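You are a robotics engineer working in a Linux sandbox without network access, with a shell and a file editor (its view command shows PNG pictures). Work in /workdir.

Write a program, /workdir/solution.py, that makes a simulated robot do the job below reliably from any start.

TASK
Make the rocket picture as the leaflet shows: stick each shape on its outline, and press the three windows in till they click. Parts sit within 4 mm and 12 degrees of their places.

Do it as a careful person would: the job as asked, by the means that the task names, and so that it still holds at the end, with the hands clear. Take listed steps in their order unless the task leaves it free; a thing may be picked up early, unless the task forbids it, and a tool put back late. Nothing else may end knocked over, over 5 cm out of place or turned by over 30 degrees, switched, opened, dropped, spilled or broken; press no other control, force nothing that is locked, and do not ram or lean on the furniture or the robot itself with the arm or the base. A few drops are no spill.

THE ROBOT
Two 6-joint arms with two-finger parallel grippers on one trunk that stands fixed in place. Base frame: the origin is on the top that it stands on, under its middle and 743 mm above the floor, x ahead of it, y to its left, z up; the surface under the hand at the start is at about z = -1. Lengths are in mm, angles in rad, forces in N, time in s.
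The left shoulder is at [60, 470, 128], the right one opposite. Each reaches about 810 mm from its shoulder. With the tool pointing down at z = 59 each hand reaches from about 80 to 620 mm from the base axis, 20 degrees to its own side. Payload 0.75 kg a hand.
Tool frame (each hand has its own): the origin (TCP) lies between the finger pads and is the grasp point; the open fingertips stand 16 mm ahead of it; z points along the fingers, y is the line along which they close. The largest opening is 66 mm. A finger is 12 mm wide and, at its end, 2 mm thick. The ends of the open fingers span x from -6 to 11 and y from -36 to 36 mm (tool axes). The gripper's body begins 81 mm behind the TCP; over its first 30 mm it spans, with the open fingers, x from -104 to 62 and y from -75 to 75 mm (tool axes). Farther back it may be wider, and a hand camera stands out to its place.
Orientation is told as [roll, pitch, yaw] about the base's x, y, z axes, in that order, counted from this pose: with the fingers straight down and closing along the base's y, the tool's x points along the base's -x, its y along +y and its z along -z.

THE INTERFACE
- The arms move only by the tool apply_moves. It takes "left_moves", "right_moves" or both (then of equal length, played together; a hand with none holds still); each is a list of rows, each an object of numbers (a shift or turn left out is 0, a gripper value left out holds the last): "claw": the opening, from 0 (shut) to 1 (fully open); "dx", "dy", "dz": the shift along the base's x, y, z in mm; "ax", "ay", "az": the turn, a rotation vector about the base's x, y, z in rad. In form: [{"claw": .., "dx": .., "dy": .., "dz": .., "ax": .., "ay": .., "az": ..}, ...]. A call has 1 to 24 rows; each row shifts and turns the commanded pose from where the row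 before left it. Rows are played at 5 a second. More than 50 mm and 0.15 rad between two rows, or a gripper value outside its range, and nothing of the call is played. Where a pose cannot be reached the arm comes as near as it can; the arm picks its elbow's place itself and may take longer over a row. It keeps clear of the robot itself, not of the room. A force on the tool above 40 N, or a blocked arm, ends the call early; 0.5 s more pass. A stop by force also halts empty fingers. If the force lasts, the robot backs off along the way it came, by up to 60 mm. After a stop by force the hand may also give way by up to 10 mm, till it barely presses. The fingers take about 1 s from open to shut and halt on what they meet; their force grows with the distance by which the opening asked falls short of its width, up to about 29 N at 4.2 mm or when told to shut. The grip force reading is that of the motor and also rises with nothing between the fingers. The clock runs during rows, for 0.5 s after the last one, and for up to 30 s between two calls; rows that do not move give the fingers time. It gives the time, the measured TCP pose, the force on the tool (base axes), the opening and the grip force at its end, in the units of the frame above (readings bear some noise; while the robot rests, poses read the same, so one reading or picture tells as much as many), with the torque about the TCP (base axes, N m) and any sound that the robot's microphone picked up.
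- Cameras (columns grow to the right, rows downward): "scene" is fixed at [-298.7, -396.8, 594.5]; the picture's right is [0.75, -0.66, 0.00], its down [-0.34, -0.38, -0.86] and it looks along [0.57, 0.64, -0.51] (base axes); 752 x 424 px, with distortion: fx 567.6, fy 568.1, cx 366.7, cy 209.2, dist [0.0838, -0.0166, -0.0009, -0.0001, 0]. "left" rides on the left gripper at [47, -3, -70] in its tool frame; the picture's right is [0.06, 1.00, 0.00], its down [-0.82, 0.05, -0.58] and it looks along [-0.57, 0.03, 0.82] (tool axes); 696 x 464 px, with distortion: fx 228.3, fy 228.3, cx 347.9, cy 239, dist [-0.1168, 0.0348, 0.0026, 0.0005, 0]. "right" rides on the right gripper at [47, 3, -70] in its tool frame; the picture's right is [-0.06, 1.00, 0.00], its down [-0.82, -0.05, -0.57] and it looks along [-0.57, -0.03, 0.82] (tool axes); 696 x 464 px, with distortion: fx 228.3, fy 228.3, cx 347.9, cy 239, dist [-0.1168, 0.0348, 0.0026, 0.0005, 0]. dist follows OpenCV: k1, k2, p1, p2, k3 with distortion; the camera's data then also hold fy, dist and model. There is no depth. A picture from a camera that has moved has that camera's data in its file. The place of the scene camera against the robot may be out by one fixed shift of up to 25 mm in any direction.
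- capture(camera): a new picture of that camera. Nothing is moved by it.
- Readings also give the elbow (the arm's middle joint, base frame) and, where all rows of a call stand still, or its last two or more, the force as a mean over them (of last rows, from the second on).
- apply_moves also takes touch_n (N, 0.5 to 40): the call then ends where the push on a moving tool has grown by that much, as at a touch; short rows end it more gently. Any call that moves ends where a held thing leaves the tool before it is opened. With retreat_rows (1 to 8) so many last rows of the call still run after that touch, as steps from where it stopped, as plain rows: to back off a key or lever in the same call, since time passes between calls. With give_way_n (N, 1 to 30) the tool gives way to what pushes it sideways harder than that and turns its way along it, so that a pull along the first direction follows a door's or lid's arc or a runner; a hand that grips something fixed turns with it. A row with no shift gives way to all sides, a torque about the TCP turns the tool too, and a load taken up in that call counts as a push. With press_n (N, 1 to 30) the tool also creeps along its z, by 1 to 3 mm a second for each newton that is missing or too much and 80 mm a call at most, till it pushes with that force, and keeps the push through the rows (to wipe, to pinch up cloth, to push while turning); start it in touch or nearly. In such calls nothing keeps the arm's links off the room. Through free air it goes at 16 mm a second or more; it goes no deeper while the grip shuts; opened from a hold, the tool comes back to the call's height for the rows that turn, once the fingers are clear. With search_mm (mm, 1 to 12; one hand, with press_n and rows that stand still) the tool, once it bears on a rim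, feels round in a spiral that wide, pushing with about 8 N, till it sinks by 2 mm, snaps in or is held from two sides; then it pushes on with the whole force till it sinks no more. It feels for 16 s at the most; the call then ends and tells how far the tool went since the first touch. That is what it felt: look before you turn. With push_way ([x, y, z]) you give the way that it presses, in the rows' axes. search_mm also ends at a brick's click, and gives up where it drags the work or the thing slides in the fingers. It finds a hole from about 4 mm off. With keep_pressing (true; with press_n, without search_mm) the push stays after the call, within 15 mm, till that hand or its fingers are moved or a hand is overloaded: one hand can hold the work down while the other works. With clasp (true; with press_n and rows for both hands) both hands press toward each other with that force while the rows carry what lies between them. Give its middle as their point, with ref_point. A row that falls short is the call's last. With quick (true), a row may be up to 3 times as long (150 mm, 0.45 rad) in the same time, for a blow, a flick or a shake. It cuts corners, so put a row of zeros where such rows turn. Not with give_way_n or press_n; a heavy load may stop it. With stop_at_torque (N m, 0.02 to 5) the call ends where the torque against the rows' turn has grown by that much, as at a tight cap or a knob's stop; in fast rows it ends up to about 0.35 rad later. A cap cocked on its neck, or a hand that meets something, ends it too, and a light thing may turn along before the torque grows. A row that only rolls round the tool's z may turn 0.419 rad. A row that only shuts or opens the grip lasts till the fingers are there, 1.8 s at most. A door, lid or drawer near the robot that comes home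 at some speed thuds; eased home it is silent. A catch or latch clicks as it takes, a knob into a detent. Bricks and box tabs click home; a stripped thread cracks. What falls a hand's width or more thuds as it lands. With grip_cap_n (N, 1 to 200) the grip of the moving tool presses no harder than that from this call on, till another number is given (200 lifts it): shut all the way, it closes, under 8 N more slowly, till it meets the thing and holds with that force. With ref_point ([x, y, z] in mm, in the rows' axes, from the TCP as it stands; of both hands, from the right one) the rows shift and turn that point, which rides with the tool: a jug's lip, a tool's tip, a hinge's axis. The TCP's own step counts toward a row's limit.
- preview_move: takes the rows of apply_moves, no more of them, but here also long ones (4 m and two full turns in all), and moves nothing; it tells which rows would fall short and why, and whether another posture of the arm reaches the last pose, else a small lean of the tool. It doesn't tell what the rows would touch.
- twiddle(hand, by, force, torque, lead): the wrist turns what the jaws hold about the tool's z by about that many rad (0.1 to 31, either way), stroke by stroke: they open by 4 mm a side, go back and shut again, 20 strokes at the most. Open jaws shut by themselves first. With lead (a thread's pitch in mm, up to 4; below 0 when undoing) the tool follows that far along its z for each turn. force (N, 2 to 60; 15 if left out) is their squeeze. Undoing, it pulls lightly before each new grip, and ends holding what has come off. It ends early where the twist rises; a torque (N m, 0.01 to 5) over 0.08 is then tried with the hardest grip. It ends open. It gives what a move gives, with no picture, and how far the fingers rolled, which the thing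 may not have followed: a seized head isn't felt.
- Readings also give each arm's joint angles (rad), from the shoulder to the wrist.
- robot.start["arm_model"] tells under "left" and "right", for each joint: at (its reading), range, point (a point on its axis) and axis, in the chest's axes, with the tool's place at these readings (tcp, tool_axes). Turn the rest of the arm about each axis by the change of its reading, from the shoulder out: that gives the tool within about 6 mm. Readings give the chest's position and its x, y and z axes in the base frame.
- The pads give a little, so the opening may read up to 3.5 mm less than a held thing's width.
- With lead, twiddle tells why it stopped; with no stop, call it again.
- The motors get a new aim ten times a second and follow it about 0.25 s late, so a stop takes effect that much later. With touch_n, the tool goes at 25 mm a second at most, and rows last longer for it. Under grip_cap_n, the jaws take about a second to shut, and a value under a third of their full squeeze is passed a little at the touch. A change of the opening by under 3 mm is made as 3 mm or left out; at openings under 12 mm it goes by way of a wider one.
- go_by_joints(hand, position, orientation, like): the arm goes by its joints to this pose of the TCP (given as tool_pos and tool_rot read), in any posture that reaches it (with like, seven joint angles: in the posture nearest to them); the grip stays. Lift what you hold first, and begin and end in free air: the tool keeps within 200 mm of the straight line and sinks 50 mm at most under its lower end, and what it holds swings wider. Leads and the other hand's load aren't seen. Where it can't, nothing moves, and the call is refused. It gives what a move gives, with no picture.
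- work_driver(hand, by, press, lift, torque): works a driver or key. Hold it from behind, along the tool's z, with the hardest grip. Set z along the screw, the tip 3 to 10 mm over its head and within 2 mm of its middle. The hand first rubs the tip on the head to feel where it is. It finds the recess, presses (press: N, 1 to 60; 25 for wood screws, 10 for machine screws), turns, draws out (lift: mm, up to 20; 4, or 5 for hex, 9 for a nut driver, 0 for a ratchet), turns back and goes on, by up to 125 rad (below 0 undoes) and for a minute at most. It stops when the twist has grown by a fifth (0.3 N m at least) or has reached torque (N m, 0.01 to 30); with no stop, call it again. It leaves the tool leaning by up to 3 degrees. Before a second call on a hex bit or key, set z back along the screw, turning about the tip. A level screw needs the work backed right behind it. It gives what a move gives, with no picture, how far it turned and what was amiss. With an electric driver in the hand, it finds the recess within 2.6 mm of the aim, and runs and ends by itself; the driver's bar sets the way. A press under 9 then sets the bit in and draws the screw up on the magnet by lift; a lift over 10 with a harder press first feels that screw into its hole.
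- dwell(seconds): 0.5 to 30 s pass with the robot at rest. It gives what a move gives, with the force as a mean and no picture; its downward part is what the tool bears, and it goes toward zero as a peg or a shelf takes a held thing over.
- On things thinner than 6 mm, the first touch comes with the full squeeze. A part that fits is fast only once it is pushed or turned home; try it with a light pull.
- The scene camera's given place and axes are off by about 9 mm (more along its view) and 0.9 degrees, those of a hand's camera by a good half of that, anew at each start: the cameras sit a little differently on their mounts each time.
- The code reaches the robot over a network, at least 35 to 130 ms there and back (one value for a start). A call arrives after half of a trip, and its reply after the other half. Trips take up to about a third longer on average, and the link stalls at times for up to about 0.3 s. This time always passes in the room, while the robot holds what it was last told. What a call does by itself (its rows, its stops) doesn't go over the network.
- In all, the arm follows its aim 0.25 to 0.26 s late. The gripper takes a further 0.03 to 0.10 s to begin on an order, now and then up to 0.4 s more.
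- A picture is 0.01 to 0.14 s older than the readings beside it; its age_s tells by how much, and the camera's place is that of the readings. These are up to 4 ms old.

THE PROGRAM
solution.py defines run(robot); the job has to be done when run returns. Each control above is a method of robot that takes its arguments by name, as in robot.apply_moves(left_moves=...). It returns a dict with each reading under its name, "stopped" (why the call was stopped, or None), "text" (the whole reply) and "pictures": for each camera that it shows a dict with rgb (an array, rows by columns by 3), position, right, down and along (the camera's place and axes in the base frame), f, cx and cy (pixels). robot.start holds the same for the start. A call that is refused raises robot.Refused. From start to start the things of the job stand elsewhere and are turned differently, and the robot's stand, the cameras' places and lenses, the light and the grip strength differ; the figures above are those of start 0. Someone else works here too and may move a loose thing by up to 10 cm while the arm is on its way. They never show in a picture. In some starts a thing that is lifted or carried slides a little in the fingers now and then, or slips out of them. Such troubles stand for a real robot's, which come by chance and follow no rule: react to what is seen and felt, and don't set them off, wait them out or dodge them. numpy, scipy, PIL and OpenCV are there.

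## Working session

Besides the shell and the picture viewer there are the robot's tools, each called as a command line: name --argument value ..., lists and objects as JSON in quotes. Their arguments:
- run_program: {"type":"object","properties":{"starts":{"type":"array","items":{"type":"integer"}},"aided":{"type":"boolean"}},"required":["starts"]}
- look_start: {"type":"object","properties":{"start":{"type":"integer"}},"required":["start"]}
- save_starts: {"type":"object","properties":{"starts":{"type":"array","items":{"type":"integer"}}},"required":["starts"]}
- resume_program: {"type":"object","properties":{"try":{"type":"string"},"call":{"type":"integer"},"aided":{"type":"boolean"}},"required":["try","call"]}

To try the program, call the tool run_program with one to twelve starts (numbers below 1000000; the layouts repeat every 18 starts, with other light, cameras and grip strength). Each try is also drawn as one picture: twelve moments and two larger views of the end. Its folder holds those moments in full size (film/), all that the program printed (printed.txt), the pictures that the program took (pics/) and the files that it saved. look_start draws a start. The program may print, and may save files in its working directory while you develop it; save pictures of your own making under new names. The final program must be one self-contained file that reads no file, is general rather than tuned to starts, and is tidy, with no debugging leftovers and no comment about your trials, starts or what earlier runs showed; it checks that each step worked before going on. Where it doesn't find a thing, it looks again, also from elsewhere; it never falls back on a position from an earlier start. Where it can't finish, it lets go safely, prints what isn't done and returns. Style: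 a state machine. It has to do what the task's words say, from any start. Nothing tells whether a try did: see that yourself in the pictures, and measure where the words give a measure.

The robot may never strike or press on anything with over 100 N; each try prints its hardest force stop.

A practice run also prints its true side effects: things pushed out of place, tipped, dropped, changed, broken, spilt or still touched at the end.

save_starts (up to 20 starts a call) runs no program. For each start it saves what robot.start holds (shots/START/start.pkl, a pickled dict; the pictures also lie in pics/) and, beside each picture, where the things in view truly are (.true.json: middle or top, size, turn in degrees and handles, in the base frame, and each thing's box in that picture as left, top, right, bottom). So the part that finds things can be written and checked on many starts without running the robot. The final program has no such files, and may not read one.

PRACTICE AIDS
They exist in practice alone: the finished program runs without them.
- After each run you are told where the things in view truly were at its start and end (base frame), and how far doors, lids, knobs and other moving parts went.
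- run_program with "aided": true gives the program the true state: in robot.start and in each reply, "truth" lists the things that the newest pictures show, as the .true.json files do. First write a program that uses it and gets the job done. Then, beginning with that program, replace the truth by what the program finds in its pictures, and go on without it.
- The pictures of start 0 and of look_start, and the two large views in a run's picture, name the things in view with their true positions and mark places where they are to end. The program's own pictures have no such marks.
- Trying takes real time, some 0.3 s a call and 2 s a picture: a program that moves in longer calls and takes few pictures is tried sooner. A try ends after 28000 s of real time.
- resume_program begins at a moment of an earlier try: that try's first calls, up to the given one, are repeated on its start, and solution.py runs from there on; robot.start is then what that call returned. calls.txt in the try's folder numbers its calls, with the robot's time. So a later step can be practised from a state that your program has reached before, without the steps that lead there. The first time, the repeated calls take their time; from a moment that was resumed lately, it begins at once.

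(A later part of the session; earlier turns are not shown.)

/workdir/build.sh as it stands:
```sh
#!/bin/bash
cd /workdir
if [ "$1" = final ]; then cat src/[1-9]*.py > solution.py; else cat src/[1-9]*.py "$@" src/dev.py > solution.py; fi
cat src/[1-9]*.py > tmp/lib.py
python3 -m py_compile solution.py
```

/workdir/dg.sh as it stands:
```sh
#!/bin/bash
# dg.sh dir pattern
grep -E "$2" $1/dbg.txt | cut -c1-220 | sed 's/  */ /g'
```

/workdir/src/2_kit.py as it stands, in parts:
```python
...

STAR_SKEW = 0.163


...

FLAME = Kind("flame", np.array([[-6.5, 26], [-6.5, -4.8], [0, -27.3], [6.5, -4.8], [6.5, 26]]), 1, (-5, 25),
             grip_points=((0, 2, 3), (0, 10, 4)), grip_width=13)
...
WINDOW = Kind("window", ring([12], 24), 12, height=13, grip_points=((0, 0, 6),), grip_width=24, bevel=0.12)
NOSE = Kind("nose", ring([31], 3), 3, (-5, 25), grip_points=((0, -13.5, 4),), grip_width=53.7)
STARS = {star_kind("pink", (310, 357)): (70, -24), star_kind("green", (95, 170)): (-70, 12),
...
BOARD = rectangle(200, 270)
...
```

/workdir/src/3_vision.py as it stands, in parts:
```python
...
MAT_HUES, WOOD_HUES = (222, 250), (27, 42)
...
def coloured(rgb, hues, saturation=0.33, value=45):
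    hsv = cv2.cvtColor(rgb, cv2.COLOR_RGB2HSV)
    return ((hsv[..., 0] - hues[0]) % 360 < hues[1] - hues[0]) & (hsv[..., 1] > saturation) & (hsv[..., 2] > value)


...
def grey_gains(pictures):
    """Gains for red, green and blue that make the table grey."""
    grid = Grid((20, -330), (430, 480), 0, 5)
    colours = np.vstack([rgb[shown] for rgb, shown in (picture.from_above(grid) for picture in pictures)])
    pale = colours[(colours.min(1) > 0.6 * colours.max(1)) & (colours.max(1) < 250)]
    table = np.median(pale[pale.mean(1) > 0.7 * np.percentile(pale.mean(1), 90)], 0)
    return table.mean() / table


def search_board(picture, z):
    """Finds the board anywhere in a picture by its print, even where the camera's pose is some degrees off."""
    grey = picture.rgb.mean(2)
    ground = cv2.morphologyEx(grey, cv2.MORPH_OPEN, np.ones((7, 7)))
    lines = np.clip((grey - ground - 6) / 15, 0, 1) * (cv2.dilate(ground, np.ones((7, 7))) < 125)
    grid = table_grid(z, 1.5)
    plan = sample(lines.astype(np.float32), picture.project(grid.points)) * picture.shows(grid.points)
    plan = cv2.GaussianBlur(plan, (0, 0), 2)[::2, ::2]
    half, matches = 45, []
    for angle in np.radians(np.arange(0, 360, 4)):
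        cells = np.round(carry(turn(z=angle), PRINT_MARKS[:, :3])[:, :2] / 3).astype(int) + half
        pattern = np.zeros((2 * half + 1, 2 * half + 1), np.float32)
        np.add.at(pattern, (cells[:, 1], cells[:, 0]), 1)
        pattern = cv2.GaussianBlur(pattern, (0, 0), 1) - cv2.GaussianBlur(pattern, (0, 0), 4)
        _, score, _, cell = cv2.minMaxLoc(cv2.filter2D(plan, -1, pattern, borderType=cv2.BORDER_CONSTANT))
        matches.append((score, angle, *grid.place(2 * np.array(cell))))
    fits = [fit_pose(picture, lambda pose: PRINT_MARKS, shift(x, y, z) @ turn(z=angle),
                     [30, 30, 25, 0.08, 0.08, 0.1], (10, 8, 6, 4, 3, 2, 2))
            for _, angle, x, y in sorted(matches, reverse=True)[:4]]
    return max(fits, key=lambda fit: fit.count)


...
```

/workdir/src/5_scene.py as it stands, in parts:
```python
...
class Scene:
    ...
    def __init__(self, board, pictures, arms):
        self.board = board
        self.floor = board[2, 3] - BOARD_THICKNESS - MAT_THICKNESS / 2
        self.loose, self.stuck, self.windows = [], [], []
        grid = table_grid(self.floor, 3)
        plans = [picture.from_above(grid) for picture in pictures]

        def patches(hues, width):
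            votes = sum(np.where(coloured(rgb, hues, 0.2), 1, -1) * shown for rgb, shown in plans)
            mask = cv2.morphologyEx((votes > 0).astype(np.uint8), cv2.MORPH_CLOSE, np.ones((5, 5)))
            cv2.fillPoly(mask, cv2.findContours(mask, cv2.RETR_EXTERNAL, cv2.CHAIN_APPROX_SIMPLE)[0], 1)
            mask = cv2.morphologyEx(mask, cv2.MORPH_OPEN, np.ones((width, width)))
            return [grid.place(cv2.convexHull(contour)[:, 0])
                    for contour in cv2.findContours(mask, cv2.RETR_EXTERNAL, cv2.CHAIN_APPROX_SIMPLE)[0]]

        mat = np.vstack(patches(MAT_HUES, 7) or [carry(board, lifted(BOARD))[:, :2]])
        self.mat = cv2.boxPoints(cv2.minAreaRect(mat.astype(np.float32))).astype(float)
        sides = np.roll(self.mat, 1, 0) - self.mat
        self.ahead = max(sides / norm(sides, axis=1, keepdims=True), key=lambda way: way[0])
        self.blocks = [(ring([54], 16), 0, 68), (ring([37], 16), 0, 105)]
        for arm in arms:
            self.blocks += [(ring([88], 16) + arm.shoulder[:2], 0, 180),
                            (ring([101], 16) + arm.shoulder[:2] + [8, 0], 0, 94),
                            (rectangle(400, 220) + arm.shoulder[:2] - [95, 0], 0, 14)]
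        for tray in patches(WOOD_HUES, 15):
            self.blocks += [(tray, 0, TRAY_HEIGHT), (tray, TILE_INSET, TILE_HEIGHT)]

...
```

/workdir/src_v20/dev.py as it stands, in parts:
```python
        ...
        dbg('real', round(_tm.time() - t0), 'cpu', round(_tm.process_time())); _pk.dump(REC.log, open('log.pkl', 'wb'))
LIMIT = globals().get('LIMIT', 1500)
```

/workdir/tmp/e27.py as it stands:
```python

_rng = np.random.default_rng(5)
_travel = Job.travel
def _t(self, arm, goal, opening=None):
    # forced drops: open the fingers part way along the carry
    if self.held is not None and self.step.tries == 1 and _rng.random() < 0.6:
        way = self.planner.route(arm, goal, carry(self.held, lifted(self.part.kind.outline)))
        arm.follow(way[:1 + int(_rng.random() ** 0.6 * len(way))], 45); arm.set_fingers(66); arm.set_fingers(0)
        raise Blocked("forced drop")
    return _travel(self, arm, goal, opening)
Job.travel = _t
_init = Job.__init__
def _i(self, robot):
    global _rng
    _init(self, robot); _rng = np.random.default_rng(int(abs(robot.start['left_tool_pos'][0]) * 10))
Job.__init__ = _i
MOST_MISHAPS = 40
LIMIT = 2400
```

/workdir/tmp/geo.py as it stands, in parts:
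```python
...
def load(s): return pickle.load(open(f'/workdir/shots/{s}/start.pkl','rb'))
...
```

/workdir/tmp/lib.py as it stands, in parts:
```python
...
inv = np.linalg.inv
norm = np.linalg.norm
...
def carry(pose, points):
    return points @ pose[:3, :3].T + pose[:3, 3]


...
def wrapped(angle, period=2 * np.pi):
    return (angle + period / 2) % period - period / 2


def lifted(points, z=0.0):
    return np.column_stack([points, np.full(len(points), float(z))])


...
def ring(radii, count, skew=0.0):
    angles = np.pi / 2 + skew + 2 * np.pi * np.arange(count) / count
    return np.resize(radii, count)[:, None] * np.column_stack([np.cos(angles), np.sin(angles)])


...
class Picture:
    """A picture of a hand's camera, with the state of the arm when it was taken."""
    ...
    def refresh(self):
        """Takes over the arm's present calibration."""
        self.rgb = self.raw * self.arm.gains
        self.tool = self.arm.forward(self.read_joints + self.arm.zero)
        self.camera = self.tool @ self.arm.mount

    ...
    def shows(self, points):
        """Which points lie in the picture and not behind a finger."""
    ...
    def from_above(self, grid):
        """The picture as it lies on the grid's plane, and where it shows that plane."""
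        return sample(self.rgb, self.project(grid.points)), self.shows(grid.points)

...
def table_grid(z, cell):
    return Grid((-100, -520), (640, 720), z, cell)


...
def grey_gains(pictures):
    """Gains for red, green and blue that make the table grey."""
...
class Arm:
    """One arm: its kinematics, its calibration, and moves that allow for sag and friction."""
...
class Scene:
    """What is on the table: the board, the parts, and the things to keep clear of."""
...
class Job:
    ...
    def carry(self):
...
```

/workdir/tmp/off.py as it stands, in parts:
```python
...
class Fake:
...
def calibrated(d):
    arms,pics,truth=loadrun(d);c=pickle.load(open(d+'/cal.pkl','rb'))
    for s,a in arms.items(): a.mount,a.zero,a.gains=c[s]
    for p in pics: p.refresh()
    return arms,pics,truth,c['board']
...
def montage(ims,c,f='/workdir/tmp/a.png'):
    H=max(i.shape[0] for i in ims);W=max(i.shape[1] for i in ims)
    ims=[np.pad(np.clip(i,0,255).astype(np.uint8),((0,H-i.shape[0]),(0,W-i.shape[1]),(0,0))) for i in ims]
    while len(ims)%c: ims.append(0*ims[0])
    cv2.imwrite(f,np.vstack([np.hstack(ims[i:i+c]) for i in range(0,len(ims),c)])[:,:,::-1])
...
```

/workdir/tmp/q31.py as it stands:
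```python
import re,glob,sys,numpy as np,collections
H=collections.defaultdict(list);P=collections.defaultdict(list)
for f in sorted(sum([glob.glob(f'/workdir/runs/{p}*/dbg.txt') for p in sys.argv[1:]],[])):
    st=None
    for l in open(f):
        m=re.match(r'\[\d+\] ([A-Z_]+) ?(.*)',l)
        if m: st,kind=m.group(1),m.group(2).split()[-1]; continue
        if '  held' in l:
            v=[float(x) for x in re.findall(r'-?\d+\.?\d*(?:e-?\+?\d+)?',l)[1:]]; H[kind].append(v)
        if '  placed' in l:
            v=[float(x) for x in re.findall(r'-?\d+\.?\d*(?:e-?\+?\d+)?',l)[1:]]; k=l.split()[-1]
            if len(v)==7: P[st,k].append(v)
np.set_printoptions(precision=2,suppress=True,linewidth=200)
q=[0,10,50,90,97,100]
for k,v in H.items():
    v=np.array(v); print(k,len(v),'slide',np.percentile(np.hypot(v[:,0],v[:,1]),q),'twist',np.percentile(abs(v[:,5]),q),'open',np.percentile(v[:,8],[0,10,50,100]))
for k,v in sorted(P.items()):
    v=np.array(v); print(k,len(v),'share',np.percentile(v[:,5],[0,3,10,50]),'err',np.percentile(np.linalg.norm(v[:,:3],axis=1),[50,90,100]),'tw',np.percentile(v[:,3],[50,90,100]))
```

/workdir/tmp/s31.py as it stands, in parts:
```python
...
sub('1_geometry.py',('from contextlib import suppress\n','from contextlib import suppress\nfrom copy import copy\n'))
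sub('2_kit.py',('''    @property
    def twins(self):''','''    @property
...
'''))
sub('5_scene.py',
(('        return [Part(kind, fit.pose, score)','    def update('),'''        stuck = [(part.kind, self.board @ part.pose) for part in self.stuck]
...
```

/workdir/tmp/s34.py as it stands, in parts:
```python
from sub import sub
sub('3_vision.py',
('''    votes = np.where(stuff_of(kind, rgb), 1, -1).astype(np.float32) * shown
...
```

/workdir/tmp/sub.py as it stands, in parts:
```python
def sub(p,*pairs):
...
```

run_program --starts '[40,43,44,45,46,47]' --aided true

```text
start 40: the program ran to its end; ended at 910 s after 432 calls; force stops 0; side effects: none; picture: runs/030_start40/film.png
truly, at the start (base frame, mm): picture board middle [279.0, 55.0, 0.0], turned -83.0 degrees; rocket body middle [331.0, 262.0, 3.0], turned 10.0 degrees; nose cone middle [376.0, -240.0, 3.0], turned 6.0 degrees; flame shape middle [86.0, 296.0, 3.0], turned 121.0 degrees; flame shape middle [206.0, 384.0, 2.0], turned 68.0 degrees; flame shape middle [420.0, -137.0, 3.0], turned -3.0 degrees; star shape middle [366.0, -134.0, 3.0], turned -77.0 degrees; star shape middle [325.0, 380.0, 3.0], turned 176.0 degrees; star shape middle [262.0, -202.0, 3.0], turned 97.0 degrees; star shape middle [236.0, 265.0, 3.0], turned -46.0 degrees; window disc middle [392.0, -84.0, 5.0], turned -173.0 degrees; window disc middle [186.0, -99.0, 5.0], turned 39.0 degrees; window disc middle [295.0, -85.0, 5.0], turned -100.0 degrees; leaflet middle [548.0, 88.0, 129.0], turned -83.0 degrees; letter tile middle [319.0, -347.0, 24.0], turned -83.0 degrees; letter tile middle [235.0, -357.0, 24.0], turned -83.0 degrees
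truly, at the end (base frame, mm): picture board middle [278.0, 56.0, 0.0], turned -83.0 degrees; rocket body middle [285.0, 56.0, 7.0], turned 97.0 degrees; nose cone middle [359.0, 73.0, 7.0], turned 37.0 degrees; flame shape middle [193.0, 86.0, 7.0], turned -110.0 degrees; flame shape middle [196.0, 32.0, 7.0], turned -74.0 degrees; flame shape middle [203.0, 5.0, 7.0], turned -56.0 degrees; flame shape middle [191.0, 60.0, 7.0], turned -93.0 degrees; star shape middle [369.0, 138.0, 7.0], turned -11.0 degrees; star shape middle [351.0, -2.0, 7.0], turned 61.0 degrees; star shape middle [283.0, 125.0, 7.0], turned -156.0 degrees; star shape middle [264.0, -14.0, 7.0], turned -11.0 degrees; window disc middle [322.0, 61.0, 15.0], turned -173.0 degrees; window disc middle [285.0, 56.0, 15.0], turned 165.0 degrees; window disc middle [247.0, 52.0, 15.0], turned -93.0 degrees; letter tile middle [327.0, -408.0, 24.0], turned -83.0 degrees; letter tile middle [334.0, -470.0, 24.0], turned -83.0 degrees
JUDGE 13/13 r1.4/0 n0.9/0 f1.5/0 f0.4/0 f1.9/0 f1.6/1 s1.8/0 s1.0/0 s0.9/1 s1.1/0 w1.8/15 w1.4/15 w1.3/15

start 43: the program ran to its end; ended at 1125 s after 520 calls; force stops 0; side effects: none; picture: runs/030_start43/film.png
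truly, at the start (base frame, mm): picture board middle [329.0, 65.0, -4.0], turned -83.0 degrees; rocket body middle [318.0, 277.0, -1.0], turned -74.0 degrees; nose cone middle [167.0, -144.0, -2.0], turned -26.0 degrees; flame shape middle [422.0, 304.0, -1.0], turned -169.0 degrees; flame shape middle [206.0, 205.0, -1.0], turned 141.0 degrees; flame shape middle [311.0, -170.0, -1.0], turned 102.0 degrees; flame shape middle [255.0, -106.0, -1.0], turned -144.0 degrees; star shape middle [387.0, -150.0, -1.0], turned 58.0 degrees; star shape middle [360.0, 366.0, -1.0], turned 60.0 degrees; star shape middle [418.0, -258.0, -2.0], turned -114.0 degrees; star shape middle [212.0, 344.0, -1.0], turned -76.0 degrees; window disc middle [142.0, 119.0, -1.0], turned 126.0 degrees; window disc middle [360.0, -88.0, 1.0], turned 25.0 degrees; window disc middle [77.0, 21.0, -1.0], turned -4.0 degrees; letter tile middle [370.0, -336.0, 20.0], turned -83.0 degrees; letter tile middle [286.0, -347.0, 20.0], turned -83.0 degrees
truly, at the end (base frame, mm): picture board middle [325.0, 69.0, -4.0], turned -83.0 degrees; rocket body middle [332.0, 71.0, 3.0], turned -83.0 degrees; nose cone middle [407.0, 74.0, 3.0], turned 157.0 degrees; flame shape middle [238.0, 98.0, 3.0], turned -110.0 degrees; flame shape middle [240.0, 71.0, 3.0], turned -92.0 degrees; flame shape middle [248.0, 19.0, 3.0], turned -56.0 degrees; flame shape middle [241.0, 46.0, 3.0], turned -74.0 degrees; star shape middle [413.0, 149.0, 3.0], turned -155.0 degrees; star shape middle [400.0, 11.0, 3.0], turned -82.0 degrees; star shape middle [327.0, 144.0, 3.0], turned -11.0 degrees; star shape middle [310.0, -1.0, 3.0], turned -83.0 degrees; window disc middle [294.0, 66.0, 11.0], turned 105.0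 degrees; window disc middle [332.0, 71.0, 11.0], turned -178.0 degrees; window disc middle [369.0, 75.0, 11.0], turned -117.0 degrees; letter tile middle [293.0, -409.0, 20.0], turned -83.0 degrees; letter tile middle [301.0, -470.0, 20.0], turned -83.0 degrees
JUDGE 13/13 r1.4/0 n1.7/0 f1.1/0 f1.3/0 f0.4/0 f1.8/0 s2.8/0 s1.3/1 s2.9/0 s2.7/0 w1.4/15 w1.4/15 w1.7/15

start 44: the program ran to its end; ended at 1005 s after 484 calls; force stops 0; side effects: none; picture: runs/030_start44/film.png
truly, at the start (base frame, mm): picture board middle [301.0, 129.0, -2.0], turned -86.0 degrees; rocket body middle [257.0, 271.0, 1.0], turned -84.0 degrees; nose cone middle [366.0, -73.0, 1.0], turned -91.0 degrees; flame shape middle [303.0, 371.0, 1.0], turned -114.0 degrees; flame shape middle [228.0, 473.0, -1.0], turned 174.0 degrees; flame shape middle [49.0, 156.0, -1.0], turned -84.0 degrees; flame shape middle [263.0, -92.0, 1.0], turned 55.0 degrees; star shape middle [270.0, -226.0, -1.0], turned 101.0 degrees; star shape middle [190.0, 354.0, 1.0], turned 92.0 degrees; star shape middle [143.0, -68.0, -1.0], turned -139.0 degrees; star shape middle [369.0, 301.0, 1.0], turned -68.0 degrees; window disc middle [234.0, -147.0, 2.0], turned 175.0 degrees; window disc middle [360.0, -141.0, 2.0], turned -60.0 degrees; window disc middle [123.0, 273.0, 1.0], turned -109.0 degrees; letter tile middle [321.0, -274.0, 21.0], turned -86.0 degrees; letter tile middle [236.0, -280.0, 21.0], turned -86.0 degrees
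truly, at the end (base frame, mm): picture board middle [299.0, 129.0, -2.0], turned -86.0 degrees; rocket body middle [307.0, 130.0, 5.0], turned -86.0 degrees; nose cone middle [383.0, 129.0, 5.0], turned 154.0 degrees; flame shape middle [214.0, 136.0, 5.0], turned -95.0 degrees; flame shape middle [221.0, 82.0, 5.0], turned -59.0 degrees; flame shape middle [216.0, 110.0, 5.0], turned -77.0 degrees; flame shape middle [215.0, 162.0, 5.0], turned -113.0 degrees; star shape middle [392.0, 206.0, 5.0], turned 58.0 degrees; star shape middle [368.0, 68.0, 5.0], turned 58.0 degrees; star shape middle [306.0, 200.0, 5.0], turned -158.0 degrees; star shape middle [282.0, 58.0, 5.0], turned -14.0 degrees; window disc middle [307.0, 130.0, 13.0], turned 27.0 degrees; window disc middle [345.0, 133.0, 13.0], turned -56.0 degrees; window disc middle [269.0, 128.0, 13.0], turned -105.0 degrees; letter tile middle [331.0, -398.0, 21.0], turned -86.0 degrees; letter tile middle [246.0, -404.0, 21.0], turned -86.0 degrees
JUDGE 13/13 r0.4/0 n2.3/0 f0.8/0 f1.6/0 f0.7/0 f1.7/0 s2.0/0 s1.3/0 s2.2/0 s2.0/0 w0.4/15 w0.8/15 w1.1/15

start 45: the program ran to its end; ended at 1035 s after 486 calls; force stops 0; side effects: none; picture: runs/030_start45/film.png
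truly, at the start (base frame, mm): picture board middle [343.0, 115.0, -3.0], turned -96.0 degrees; rocket body middle [363.0, 277.0, 0.0], turned -106.0 degrees; nose cone middle [473.0, -221.0, -1.0], turned -96.0 degrees; flame shape middle [136.0, 102.0, -2.0], turned -116.0 degrees; flame shape middle [99.0, 301.0, -2.0], turned -24.0 degrees; flame shape middle [54.0, -93.0, -2.0], turned 100.0 degrees; flame shape middle [413.0, -68.0, 0.0], turned -180.0 degrees; star shape middle [400.0, -136.0, 0.0], turned 48.0 degrees; star shape middle [421.0, 394.0, 0.0], turned 13.0 degrees; star shape middle [283.0, -91.0, 0.0], turned -86.0 degrees; star shape middle [286.0, 413.0, 0.0], turned 97.0 degrees; window disc middle [124.0, 4.0, 0.0], turned -92.0 degrees; window disc middle [368.0, -78.0, 1.0], turned 94.0 degrees; window disc middle [111.0, -186.0, 0.0], turned -72.0 degrees; letter tile middle [294.0, -285.0, 20.0], turned -96.0 degrees; letter tile middle [209.0, -277.0, 20.0], turned -96.0 degrees
truly, at the end (base frame, mm): picture board middle [340.0, 116.0, -3.0], turned -96.0 degrees; rocket body middle [349.0, 115.0, 4.0], turned -96.0 degrees; nose cone middle [424.0, 115.0, 4.0], turned 25.0 degrees; flame shape middle [259.0, 137.0, 4.0], turned -105.0 degrees; flame shape middle [254.0, 111.0, 4.0], turned -86.0 degrees; flame shape middle [255.0, 83.0, 4.0], turned -69.0 degrees; flame shape middle [263.0, 162.0, 4.0], turned -123.0 degrees; star shape middle [444.0, 174.0, 4.0], turned -167.0 degrees; star shape middle [400.0, 41.0, 4.0], turned -95.0 degrees; star shape middle [360.0, 186.0, 4.0], turned -96.0 degrees; star shape middle [308.0, 50.0, 4.0], turned 48.0 degrees; window disc middle [312.0, 119.0, 11.0], turned -156.0 degrees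; window disc middle [349.0, 115.0, 11.0], turned -92.0 degrees; window disc middle [387.0, 111.0, 11.0], turned -20.0 degrees; letter tile middle [281.0, -408.0, 20.0], turned -96.0 degrees; letter tile middle [369.0, -386.0, 20.0], turned -96.0 degrees
Stopped in STICK: stopped in row 10 (left hand): the held thing left the tool; the commanded pose is now the measured one
Stopped in PICK: stopped in row 9 (right hand): the held thing left the tool; the commanded pose is now the measured one
JUDGE 13/13 r1.1/0 n2.4/1 f2.2/0 f0.5/1 f1.8/0 f2.7/0 s2.6/1 s0.5/1 s2.1/0 s0.5/0 w1.8/14 w1.1/14 w1.3/14

start 46: the program crashed; ended at 1167 s after 427 calls; force stops 0; side effects: none; picture: runs/030_start46/film.png
truly, at the start (base frame, mm): picture board middle [222.0, 104.0, -6.0], turned 87.0 degrees; rocket body middle [258.0, 414.0, -5.0], turned -100.0 degrees; nose cone middle [406.0, 6.0, -3.0], turned -71.0 degrees; flame shape middle [370.0, 346.0, -3.0], turned 114.0 degrees; flame shape middle [464.0, 296.0, -3.0], turned -41.0 degrees; flame shape middle [216.0, -53.0, -3.0], turned -46.0 degrees; flame shape middle [446.0, -110.0, -3.0], turned 55.0 degrees; star shape middle [311.0, -70.0, -3.0], turned 122.0 degrees; star shape middle [234.0, 271.0, -3.0], turned -21.0 degrees; star shape middle [81.0, -78.0, -5.0], turned -116.0 degrees; star shape middle [393.0, 279.0, -3.0], turned 155.0 degrees; window disc middle [368.0, -163.0, -2.0], turned 148.0 degrees; window disc middle [412.0, -175.0, -2.0], turned 176.0 degrees; window disc middle [405.0, 151.0, -2.0], turned -87.0 degrees; letter tile middle [223.0, -365.0, 17.0], turned -91.0 degrees; letter tile middle [308.0, -366.0, 17.0], turned -91.0 degrees
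truly, at the end (base frame, mm): picture board middle [222.0, 104.0, -6.0], turned 87.0 degrees; rocket body middle [258.0, 414.0, -5.0], turned -100.0 degrees; nose cone middle [406.0, 6.0, -3.0], turned -71.0 degrees; flame shape middle [370.0, 346.0, -3.0], turned 114.0 degrees; flame shape middle [464.0, 296.0, -3.0], turned -41.0 degrees; flame shape middle [216.0, -53.0, -3.0], turned -46.0 degrees; flame shape middle [446.0, -110.0, -3.0], turned 55.0 degrees; star shape middle [311.0, -70.0, -3.0], turned 122.0 degrees; star shape middle [234.0, 271.0, -3.0], turned -21.0 degrees; star shape middle [81.0, -78.0, -5.0], turned -116.0 degrees; star shape middle [393.0, 279.0, -3.0], turned 155.0 degrees; window disc middle [368.0, -163.0, -2.0], turned 148.0 degrees; window disc middle [412.0, -175.0, -2.0], turned 176.0 degrees; window disc middle [405.0, 151.0, -2.0], turned -87.0 degrees; letter tile middle [307.0, -428.0, 17.0], turned -91.0 degrees; letter tile middle [306.0, -490.0, 17.0], turned -91.0 degrees

start 47: the program ran to its end; ended at 1093 s after 511 calls; force stops 0; side effects: none; picture: runs/030_start47/film.png
truly, at the start (base frame, mm): picture board middle [329.0, 39.0, 1.0], turned -91.0 degrees; rocket body middle [344.0, 272.0, 4.0], turned -178.0 degrees; nose cone middle [368.0, -196.0, 4.0], turned -169.0 degrees; flame shape middle [237.0, 306.0, 4.0], turned -54.0 degrees; flame shape middle [447.0, 267.0, 4.0], turned -22.0 degrees; flame shape middle [115.0, -97.0, 2.0], turned -12.0 degrees; flame shape middle [141.0, 28.0, 2.0], turned -36.0 degrees; star shape middle [417.0, -110.0, 4.0], turned 118.0 degrees; star shape middle [25.0, 116.0, 2.0], turned 147.0 degrees; star shape middle [135.0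, -172.0, 2.0], turned -124.0 degrees; star shape middle [276.0, 208.0, 4.0], turned -73.0 degrees; window disc middle [117.0, -31.0, 4.0], turned 131.0 degrees; window disc middle [122.0, 107.0, 4.0], turned 106.0 degrees; window disc middle [270.0, -104.0, 5.0], turned -119.0 degrees; leaflet middle [597.0, -2.0, 130.0], turned -91.0 degrees; letter tile middle [311.0, -364.0, 24.0], turned -91.0 degrees
truly, at the end (base frame, mm): picture board middle [328.0, 49.0, 1.0], turned -90.0 degrees; rocket body middle [335.0, 47.0, 8.0], turned -90.0 degrees; nose cone middle [421.0, 46.0, 8.0], turned -91.0 degrees; flame shape middle [243.0, 63.0, 8.0], turned -99.0 degrees; flame shape middle [245.0, 11.0, 8.0], turned -63.0 degrees; flame shape middle [248.0, 89.0, 8.0], turned -117.0 degrees; flame shape middle [243.0, 36.0, 8.0], turned -83.0 degrees; star shape middle [424.0, 117.0, 8.0], turned 125.0 degrees; star shape middle [395.0, -20.0, 8.0], turned -92.0 degrees; star shape middle [340.0, 119.0, 8.0], turned -162.0 degrees; star shape middle [303.0, -20.0, 8.0], turned -19.0 degrees; window disc middle [335.0, 47.0, 15.0], turned 135.0 degrees; window disc middle [297.0, 47.0, 15.0], turned 106.0 degrees; window disc middle [373.0, 47.0, 15.0], turned -119.0 degrees; letter tile middle [309.0, -426.0, 24.0], turned -91.0 degrees; letter tile middle [308.0, -488.0, 24.0], turned -91.0 degrees
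Stopped in CARRY: stopped in row 22 (left hand): the held thing left the tool; the commanded pose is now the measured one
Stopped in PICK: stopped in row 9 (left hand): the held thing left the tool; the commanded pose is now the measured one
JUDGE 13/13 r2.2/0 n2.9/1 f0.5/0 f2.5/0 f2.2/0 f0.7/2 s1.2/1 s1.2/2 s1.8/0 s1.7/1 w2.2/14 w2.2/14 w2.2/14
```

```bash
cd /workdir; cat runs/030_start46/printed.txt | tail -5; ls runs/030_start46; ./dg.sh runs/030_start46 '.' | head -50 | cut -c1-200; tail -5 runs/030_start46/dbg.txt;  tail -3 runs/030_start46/calls.txt | cut -c1-200
```

```text
cal.pkl
calls.txt
dbg.txt
film
film.png
pics
printed.txt
solution.py
[0] SURVEY None
[9] mount 0.99
[23] mount 0.99
[31] cal [1.16 0.41 1.06 0.94 0.9 1.8 1.27 1.39 0.89 1.27]
[31] [('flame', [216.0, -54.0], 2.3), ('flame', [447.0, -111.0], 2.3), ('flame', [464.0, 295.0], 1.8), ('flame', [369.0, 346.0], 1.7), ('body', [257.0, 414.0], 2.3), ('window', [405.0, 151.0], 5.5), (
[31] CHOOSE None
[32] plans []
[32] SEARCH flame
[34] travel [-0.22 -1.36 1.58 -0.13 -0.5 -0.24]
[50] travel [ 1.69 0.03 2.23 0.22 -0.4 0.13]
[64] CHOOSE flame
[65] plans []
[65] SEARCH flame
[67] travel [ 0.24 -1.74 3.29 -0.59 -0.53 -0.31]
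[83] travel [-0.83 1.03 0.81 0.22 -0.11 0.01]
[97] CHOOSE flame
[98] plans []
[98] SEARCH flame
[100] travel [ 1.17 -1.2 3.68 -0.16 -0.62 -0.04]
[116] travel [ 0.67 -0.85 1.51 0.22 -0.28 0.13]
[130] CHOOSE flame
[131] plans []
[131] SEARCH flame
[133] travel [ 0.96 -1.27 2.37 -0.11 -0.59 -0.24]
[149] travel [ 1.28 0.69 1.87 0.01 -0.5 -0.02]
[163] CHOOSE flame
[164] plans []
[164] SEARCH flame
[166] travel [ 0.31 -1.12 2.6 -0.48 -0.31 -0.06]
[182] travel [ 0.68 0.67 1.42 0.09 -0.24 -0.12]
[196] CHOOSE flame
[197] plans []
[197] SEARCH flame
[199] travel [ 1.38 -1.09 2.48 -0.06 -0.58 -0.02]
[215] travel [-0.35 0.57 0.57 0.05 -0.17 0.1 ]
[229] CHOOSE flame
[230] plans []
[230] SEARCH flame
[232] travel [ 2.09 -1.47 3.05 -0.26 -0.56 -0.15]
[248] travel [-0.6 -0.16 1.1 0.03 -0.25 -0.01]
[262] CHOOSE flame
[263] plans []
[263] SEARCH flame
[265] travel [-0.23 -0.57 2.41 -0.19 -0.15 0.15]
[281] travel [-0.12 0.03 2.25 0.18 -0.65 0.18]
[295] CHOOSE flame
[296] plans []
[296] SEARCH flame
[298] travel [ 1.09 0.06 1.8 -0.07 -0.44 -0.13]
[314] travel [-0.17 1.26 1.12 0.21 -0.41 0.01]
[394] CHOOSE flame
[395]   plans []
[395] SEARCH flame
[397]   travel [-0.   -1.56  3.1  -0.1  -0.57  0.15]
[413]   travel [ 1.29 -0.31  0.97  0.32 -0.2   0.14]
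425 1162.0 s capture
426 1167.0 s apply_moves
427 1167.0 s capture
```

```bash
cd /workdir && ls runs/030_start46/pics | head -20 | tr '\n' ' '; ls runs/030_start46/pics | wc -l; cat runs/030_start46/pics/$(ls runs/030_start46/pics | grep json | grep -v true | sed -n 5p); head -8 runs/030_start46/calls.txt
```

```text
000_left.json 000_left.png 000_right.json 000_right.png 000_scene.json 000_scene.png 006_left.json 006_left.png 008_left.json 008_left.png 011_left.json 011_left.png 014_left.json 014_left.png 016_left.json 016_left.png 019_left.json 019_left.png 021_left.json 021_left.png 370
{"position": [223.1, 227.7, 311.7], "right": [-0.0611, 0.9981, -0.0034], "down": [0.8142, 0.0518, 0.5783], "along": [0.5774, 0.0326, -0.8158], "f": 228.3, "cx": 347.9, "cy": 239.0, "fy": 228.3, "dist": [-0.1168, 0.0348, 0.0026, 0.0005, 0], "model": "radial", "age_s": 0.095}1 0.8 s go_by_joints
2 1.6 s go_by_joints
3 5.3 s apply_moves
4 7.5 s apply_moves
5 7.5 s capture
6 9.9 s apply_moves
7 10.0 s capture
8 12.4 s apply_moves
```

```bash
cd /workdir/tmp && cat >> off.py <<'E'
def filepics(d,count=14,ref='/workdir/runs/026_start26'):
    import json
    start=pickle.load(open(ref+'/log.pkl','rb'))[0]['r'];c=pickle.load(open(d+'/cal.pkl','rb'))
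    for s in('left','right'): start['pictures'][s]=json.load(open(f'{d}/pics/000_{s}.json'))
    arms={s:Arm(Fake(start),s) for s in('left','right')};pics=[]
    for s,a in arms.items(): a.mount,a.zero,a.gains=c[s]
    for f in sorted(glob.glob(d+'/pics/*t.png'))[2:2+count]:
        p=json.load(open(f[:-3]+'json'));p['rgb']=cv2.imread(f)[:,:,::-1];p['n']=int(f.split('/')[-1][:3]);pics.append(Picture(p,arms[f.split('_')[-1][:-4]]))
    return arms,pics,c['board']
def sceneview(sc,pics):
    g=table_grid(sc.floor,2.5);P=[p.from_above(g) for p in pics];im=np.nanmedian([np.where(s[...,None],r,np.nan) for r,s in P],0);im=np.nan_to_num(im).clip(0,255).astype(np.uint8)
    for poly,col in [(sc.mat,(0,255,0))]+[(b[0],(255,0,0)) for b in sc.blocks]: cv2.polylines(im,[((poly-g.low)/g.cell).astype(np.int32)],True,col,1)
    return im.transpose(1,0,2)[::-1,::-1]
E
cat > q44.py <<'E'
from off import *
import warnings;warnings.simplefilter('ignore')
arms,pics,board=filepics('../runs/030_start46');sc=Scene(board,pics,list(arms.values()));print(sc.mat,sc.ahead,len(sc.blocks))
montage([sceneview(sc,pics),cv2.resize(pics[3].rgb,None,fx=.7,fy=.7)],2)
E
timeout 100 python3 q44.py
```

```text
[[ 134. -280.]
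 [ 509. -280.]
 [ 509.  431.]
 [ 134.  431.]] [1. 0.] 10
```

View /workdir/tmp/a.png

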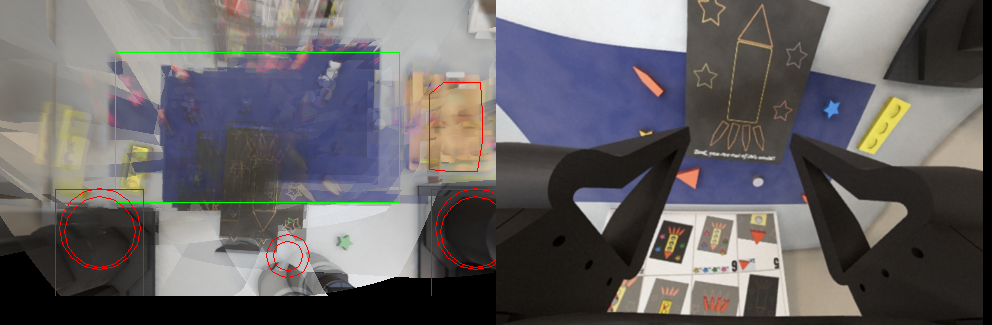

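```bash
cd /workdir/tmp && sed -i "/start\['pictures'\]\[s\]=json.load/d" off.py && timeout 100 python3 q44.py
```

```text
[[ 169.07 -274.54]
 [ 475.5  -279.25]
 [ 485.14  347.04]
 [ 178.7   351.76]] [ 1.   -0.02] 14
```

View /workdir/tmp/a.png

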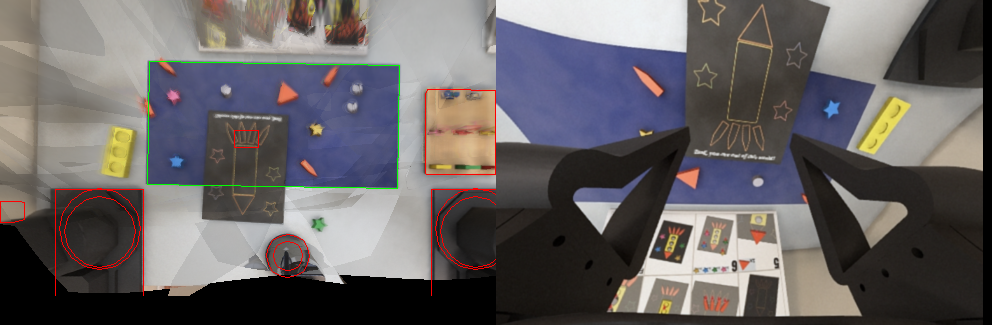

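save_starts --starts '[1000,1001,1002,1003,1004,1005,1006,1007,1008,1009,1010,1011,1012,1013,1014,1015,1016,1017,1018,1019]'

```text
shots/1000: start.pkl, pics/000_scene.true.json, pics/000_right.true.json, pics/000_left.true.json
shots/1001: start.pkl, pics/000_scene.true.json, pics/000_right.true.json, pics/000_left.true.json
shots/1002: start.pkl, pics/000_scene.true.json, pics/000_right.true.json, pics/000_left.true.json
shots/1003: start.pkl, pics/000_scene.true.json, pics/000_right.true.json, pics/000_left.true.json
shots/1004: start.pkl, pics/000_scene.true.json, pics/000_right.true.json, pics/000_left.true.json
shots/1005: start.pkl, pics/000_scene.true.json, pics/000_right.true.json, pics/000_left.true.json
shots/1006: start.pkl, pics/000_scene.true.json, pics/000_right.true.json, pics/000_left.true.json
shots/1007: start.pkl, pics/000_scene.true.json, pics/000_right.true.json, pics/000_left.true.json
shots/1008: start.pkl, pics/000_scene.true.json, pics/000_right.true.json, pics/000_left.true.json
shots/1009: start.pkl, pics/000_scene.true.json, pics/000_right.true.json, pics/000_left.true.json
shots/1010: start.pkl, pics/000_scene.true.json, pics/000_right.true.json, pics/000_left.true.json
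shots/1011: start.pkl, pics/000_scene.true.json, pics/000_right.true.json, pics/000_left.true.json
shots/1012: start.pkl, pics/000_scene.true.json, pics/000_right.true.json, pics/000_left.true.json
shots/1013: start.pkl, pics/000_scene.true.json, pics/000_right.true.json, pics/000_left.true.json
shots/1014: start.pkl, pics/000_scene.true.json, pics/000_right.true.json, pics/000_left.true.json
shots/1015: start.pkl, pics/000_scene.true.json, pics/000_right.true.json, pics/000_left.true.json
shots/1016: start.pkl, pics/000_scene.true.json, pics/000_right.true.json, pics/000_left.true.json
shots/1017: start.pkl, pics/000_scene.true.json, pics/000_right.true.json, pics/000_left.true.json
shots/1018: start.pkl, pics/000_scene.true.json, pics/000_right.true.json, pics/000_left.true.json
shots/1019: start.pkl, pics/000_scene.true.json, pics/000_right.true.json, pics/000_left.true.json
```

```bash
cd /workdir && ls shots | tr '\n' ' '; ls shots/1000 shots/1000/pics; head -c 600 shots/1000/pics/000_left.true.json
```

```text
0 1 10 1000 1001 1002 1003 1004 1005 1006 1007 1008 1009 1010 1011 1012 1013 1014 1015 1016 1017 1018 1019 11 12 13 14 15 16 17 2 3 4 5 6 7 8 9 shots/1000:
pics
start.pkl

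shots/1000/pics:
000_left.json
000_left.png
000_left.true.json
000_right.json
000_right.png
000_right.true.json
000_scene.json
000_scene.png
000_scene.true.json
{"time_s": 0.0, "things": [{"name": "picture board", "centre": [222.0, 104.0, 0.0], "size": [200.0, 270.0, 4.0], "yaw": 87.0, "tilt": 0, "foot_top_z": [-2.0, 2.0], "box": [77, -147, 402, 132]}, {"name": "rocket body", "centre": [258.0, 414.0, 1.0], "size": [54.0, 120.0, 10.0], "yaw": -100.0, "tilt": 0, "foot_top_z": [-4.0, 6.0], "box": [538, -316, 981, 112]}, {"name": "nose cone", "centre": [406.0, 6.0, 3.0], "size": [54.0, 46.0, 10.0], "yaw": -71.0, "tilt": 0, "foot_top_z": [-2.0, 8.0], "box": [154, 123, 204, 174]}, {"name": "flame shape", "centre": [370.0, 346.0, 3.0], "size": [13.0, 52.0, 1
```

```bash
cd /workdir/tmp && cat > q45.py <<'E'
from off import *
import json,collections;np.set_printoptions(precision=2)
S=collections.defaultdict(list)
for d in sorted(glob.glob('../shots/*')):
    st=pickle.load(open(d+'/start.pkl','rb'));n=int(d.split('/')[-1])
    for s in('left','right'):
        a=Arm(Fake(st),s);p=Picture(st['pictures'][s],a)
        try: a.gains=grey_gains([p])
        except Exception: continue
        p.refresh();hsv=cv2.cvtColor(cv2.blur(p.rgb,(3,3)),cv2.COLOR_RGB2HSV);S['gains'].append([*a.gains,n])
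        m=(hsv[...,0]>200)&(hsv[...,0]<275)&(hsv[...,1]>.25)&(hsv[...,2]>45)
        if m.sum()>5000: S['mat'].append([*np.median(hsv[m],0),n])
        for t in json.load(open(f'{d}/pics/000_{s}.true.json'))['things']:
            b=t['box'];c=np.array([b[0]+b[2],b[1]+b[3]])/2;k=t['name'].split()[0]
            if min(b[:2])<0 or b[2]>695 or b[3]>463 or k in('letter','leaflet'): continue
            if not p.shows(np.array(t['centre'])+lifted(ring([25],8))).all(): continue
            h=hsv[int(c[1]),int(c[0])].copy()
            if k in('flame','nose'): h[0]=wrapped(h[0],360)
            if k=='star': k='star'+min((('gold',44),('green',130),('blue',208),('pink',335)),key=lambda x:abs(x[1]-h[0]))[0]
            S[k].append([*h,n])
for k,v in S.items():
    v=np.array(v);q=[0,5,50,95,100];print(k,len(v),*[np.percentile(v[:,i],q).round(2 if v[:,i].max()<2 else 0) for i in range(3)],'darkest',v[v[:,2].argmin(),3],'brightest',v[v[:,2].argmax(),3])
E
timeout 500 python3 q45.py | sed 's/  */ /g'
```

```text
Traceback (most recent call last):
  File "/workdir/tmp/q45.py", line 14, in <module>
    b=t['box'];c=np.array([b[0]+b[2],b[1]+b[3]])/2;k=t['name'].split()[0]
      ~^^^^^^^
KeyError: 'box'
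```

```bash
cd /workdir/tmp && sed -i "s/b=t\['box'\]/b=t.get('box',[-1]*4)/" q45.py; timeout 500 python3 q45.py | sed 's/  */ /g'
```

```text
gains 76 [0.92 0.95 0.99 1.05 1.14] [0.97 0.98 0.99 1.04 1.12] [0.81 0.96 1.03 1.08 1.14] darkest 1008.0 brightest 0.0
mat 76 [222. 228. 233. 234. 235.] [0.27 0.38 0.42 0.47 0.53] [ 72. 92. 113. 132. 144.] darkest 8.0 brightest 14.0
picture 16 [17. 17. 31. 40. 42.] [0.04 0.05 0.09 0.18 0.2 ] [55. 59. 74. 89. 91.] darkest 1001.0 brightest 1014.0
rocket 33 [50. 51. 54. 58. 65.] [0.53 0.54 0.61 0.66 0.73] [146. 168. 207. 240. 243.] darkest 1012.0 brightest 1004.0
flame 77 [12. 13. 14. 18. 26.] [0.5 0.55 0.65 0.71 0.78] [175. 213. 235. 256. 278.] darkest 14.0 brightest 1007.0
stargold 57 [ 1. 40. 42. 46. 47.] [0.46 0.49 0.56 0.6 0.65] [162. 171. 205. 245. 278.] darkest 4.0 brightest 1007.0
starpink 22 [330. 333. 337. 340. 346.] [0.38 0.41 0.47 0.5 0.5 ] [185. 192. 219. 236. 246.] darkest 17.0 brightest 4.0
window 106 [ 53. 226. 266. 350. 353.] [0.03 0.03 0.04 0.14 0.28] [133. 143. 187. 224. 278.] darkest 1014.0 brightest 1007.0
nose 39 [10. 12. 13. 23. 26.] [0.13 0.52 0.63 0.69 0.78] [ 30. 191. 236. 261. 278.] darkest 1001.0 brightest 1007.0
stargreen 21 [114. 117. 125. 130. 133.] [0.45 0.45 0.46 0.5 0.53] [113. 130. 155. 182. 226.] darkest 1009.0 brightest 1007.0
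starblue 18 [212. 213. 213. 213. 214.] [0.61 0.61 0.62 0.64 0.64] [192. 194. 210. 240. 241.] darkest 1013.0 brightest 10.0
```

```bash
cd /workdir/tmp && python3 - <<'E'
from off import *
montage([cv2.resize(cv2.imread(f'../shots/{n}/pics/000_{s}.png')[:,:,::-1],None,fx=.55,fy=.55,interpolation=cv2.INTER_AREA) for s in('left','right') for n in(1007,1008,1001)],3)
E
```

```text
(no output)
```

View /workdir/tmp/a.png

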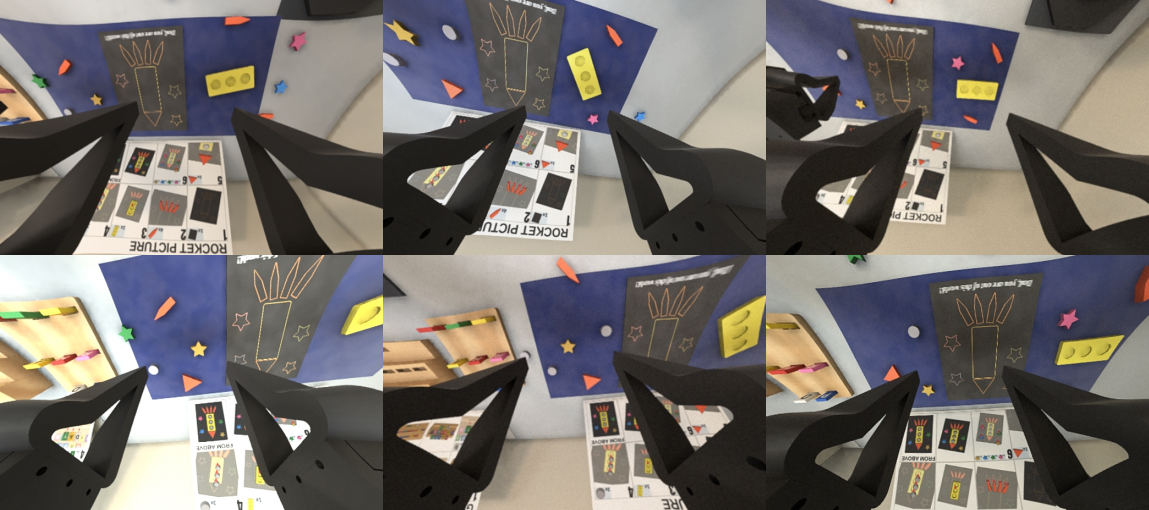

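```bash
cd /workdir/tmp && python3 - <<'E'
from sub import sub
sub('3_vision.py',(("    pale = colours[","def search_board"),'''    pale = colours[(colours.min(1) > 0.78 * colours.max(1)) & (colours.max(1) < 250) & (colours.min(1) > 110)]
    table = np.median(pale, 0) if len(pale) > 100 else np.ones(3, np.float32)
    return np.clip(table.mean() / table, 0.92, 1.09)


'''))
sub('2_kit.py',("1, (-5, 25),","1, RED_HUES,"),("3, (-5, 25),","3, RED_HUES,"),("STAR_SKEW = 0.163\n","RED_HUES = (-5, 28)\nSTAR_SKEW = 0.163\n"))
sub('5_scene.py',
("""        def patches(hues, width):
            votes = sum(np.where(coloured(rgb, hues, 0.2), 1, -1) * shown for rgb, shown in plans)
            mask = cv2.morphologyEx((votes > 0).astype""","""        off_board = (abs(carry(inv(board), grid.points)[..., :2]) > BOARD.max(0)).any(2)

        def patches(hues, width):
            votes = sum(np.where(coloured(rgb, hues, 0.2), 1, -1) * shown for rgb, shown in plans) * off_board
            mask = cv2.morphologyEx((votes > 0).astype"""),
("for picture in pictures]\n\n        off_board","for picture in pictures]\n        off_board"),
("patches(WOOD_HUES, 15)","patches(WOOD_HUES, 23)"))
E
cat > q46.py <<'E'
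import off;off.NMAX=34
from off import *
import os;np.set_printoptions(precision=2);seen=set()
for d in sorted(glob.glob('../runs/0*'))[::-1]:
    s=d.split('start')[1]
    if s in seen or not os.path.exists(d+'/cal.pkl'): continue
    seen.add(s)
    try: arms,pics,truth,board=calibrated(d)
    except FileNotFoundError: arms,pics,board=filepics(d)
    dg=[]
    for a in arms.values():
        g=a.gains;a.gains=np.ones(3,np.float32);P=[p for p in pics if p.arm is a];[p.refresh() for p in P];a.gains=grey_gains(P[:3]);[p.refresh() for p in P];dg.append(abs(a.gains-g).max())
    sc=Scene(board,pics[:14],list(arms.values()))
    print(s,np.round(dg,2),np.sort(norm(np.roll(sc.mat,1,0)-sc.mat,axis=1))[::2].astype(int),[(*b[0].min(0).astype(int).tolist(),*b[0].max(0).astype(int).tolist()) for b in sc.blocks[8::2]])
E
timeout 570 python3 q46.py | sed 's/  */ /g'
```

```text
47 [0. 0.] [307 627] [(206, -520, 419, -343)]
46 [0.01 0. ] [306 626] [(203, -520, 413, -343)]
45 [0. 0.01] [308 627] [(182, -439, 398, -256), (209, -520, 350, -478)]
44 [0.01 0.02] [307 627] [(224, -427, 437, -250), (278, -520, 428, -466)]
43 [0.01 0.01] [307 628] [(278, -496, 464, -310)]
40 [0.02 0. ] [308 626] [(221, -499, 431, -319)]
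42 [0. 0.01] [307 626] [(182, -454, 395, -271)]
41 [0. 0.] [308 628] [(251, -520, 464, -331)]
39 [0. 0.] [309 627] [(221, -412, 440, -229), (605, -493, 638, -373), (305, -520, 467, -442)]
37 [0.01 0. ] [308 628] [(191, -520, 410, -370)]
35 [0. 0.] [308 627] [(266, -484, 464, -304)]
33 [0. 0.] [308 628] [(290, -466, 494, -289)]
31 [0.01 0. ] [305 623] [(230, -520, 443, -346)]
20 [0.01 0. ] [308 628] [(167, -520, 383, -361)]
26 [0. 0.01] [308 627] [(221, -427, 437, -250), (593, -511, 638, -433), (278, -520, 428, -466)]
34 [0. 0.] [308 627] [(593, 545, 638, 662), (284, -484, 485, -304)]
32 [0. 0.] [308 627] [(170, -487, 386, -307)]
30 [0. 0.] [307 627] [(233, -520, 428, -346)]
29 [0. 0.] [307 627] [(206, -520, 422, -343)]
28 [0. 0.] [306 626] [(206, -520, 416, -343)]
27 [0. 0.] [308 627] [(182, -439, 389, -256), (209, -520, 347, -475)]
25 [0. 0.] [308 628] [(278, -493, 476, -313)]
23 [0. 0.] [308 627] [(251, -520, 464, -331)]
21 [0. 0.] [307 627] [(221, -409, 440, -229), (605, -493, 638, -376), (302, -520, 458, -442)]
24 [0. 0.] [308 627] [(182, -454, 398, -271)]
22 [0. 0.] [308 626] [(221, -499, 431, -319)]
19 [0. 0.] [308 627] [(197, -520, 410, -370)]
18 [0. 0.02] [307 627] [(218, -367, 428, -190), (245, -520, 401, -409)]
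36 [0. 0.04] [307 627] [(215, -367, 425, -190), (245, -520, 401, -409)]
```

```bash
cd /workdir && sed -i "s/globals().get('LIMIT', 1500)/globals().get('LIMIT', 2400)/" src/dev.py && sed -i 's/LIMIT = 2400/LIMIT = 3600/' tmp/e27.py && ./build.sh tmp/e27.py; grep -h real runs/030*/dbg.txt; python3 tmp/q31.py 029 030 | sed 's/  */ /g'
```

```text
[431] real 786 cpu 59
[519] real 974 cpu 73
[483] real 879 cpu 77
[485] real 908 cpu 76
[510] real 938 cpu 62
flame 51 slide [0.02 0.1 0.49 1.19 1.83 1.99] twist [0. 0.01 0.21 0.56 0.89 1.35] open [11.9 11.9 12.1 12.2]
body 12 slide [0.08 0.13 0.3 0.68 0.91 1.02] twist [0.02 0.03 0.11 0.32 0.44 0.5 ] open [53.1 53.1 53.2 53.2]
window 34 slide [0.09 0.18 0.63 1.17 1.53 1.57] twist [0. 0. 0. 0. 0. 0.] open [22.4 22.5 22.8 22.9]
nose 24 slide [0.2 0.34 0.66 1.36 1.61 1.93] twist [0. 0.06 0.36 2.71 3.18 3.24] open [52.1 52.4 52.4 52.5]
star 75 slide [0.15 0.28 0.7 1.66 2.52 5.56] twist [0. 0.15 1.22 3.18 5.58 9.68] open [20.8 20.9 21. 21.2]
('CHECK', 'body') 12 share [0.99 0.99 1. 1. ] err [1.31 2.23 2.77] tw [0.1 0.49 0.5 ]
('CHECK', 'flame') 49 share [0.89 0.9 0.93 1. ] err [1.02 2.4 3.33] tw [0.2 0.52 1.5 ]
('CHECK', 'nose') 20 share [0.75 0.75 0.75 1. ] err [2.4 4.39 6.19] tw [0.1 0.75 3. ]
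('CHECK', 'star') 49 share [0.73 0.75 0.78 0.87] err [1.09 2.67 7.27] tw [0.2 0.62 1.8 ]
('CHECK', 'window') 33 share [0.72 0.72 0.75 0.88] err [0.57 1.5 2.11] tw [0. 0. 0.]
('REVIEW', 'body') 9 share [1. 1. 1. 1.] err [1.35 2.14 2.23] tw [0.1 0.42 0.5 ]
('REVIEW', 'flame') 32 share [0.98 0.98 0.98 1. ] err [1.17 1.81 2.43] tw [0.3 0.6 0.8]
('REVIEW', 'nose') 9 share [0.99 0.99 1. 1. ] err [1.05 2.22 2.87] tw [0.1 0.32 0.4 ]
('REVIEW', 'star') 35 share [0.96 0.98 1. 1. ] err [1.03 2.16 2.55] tw [0.3 0.62 1.9 ]
```

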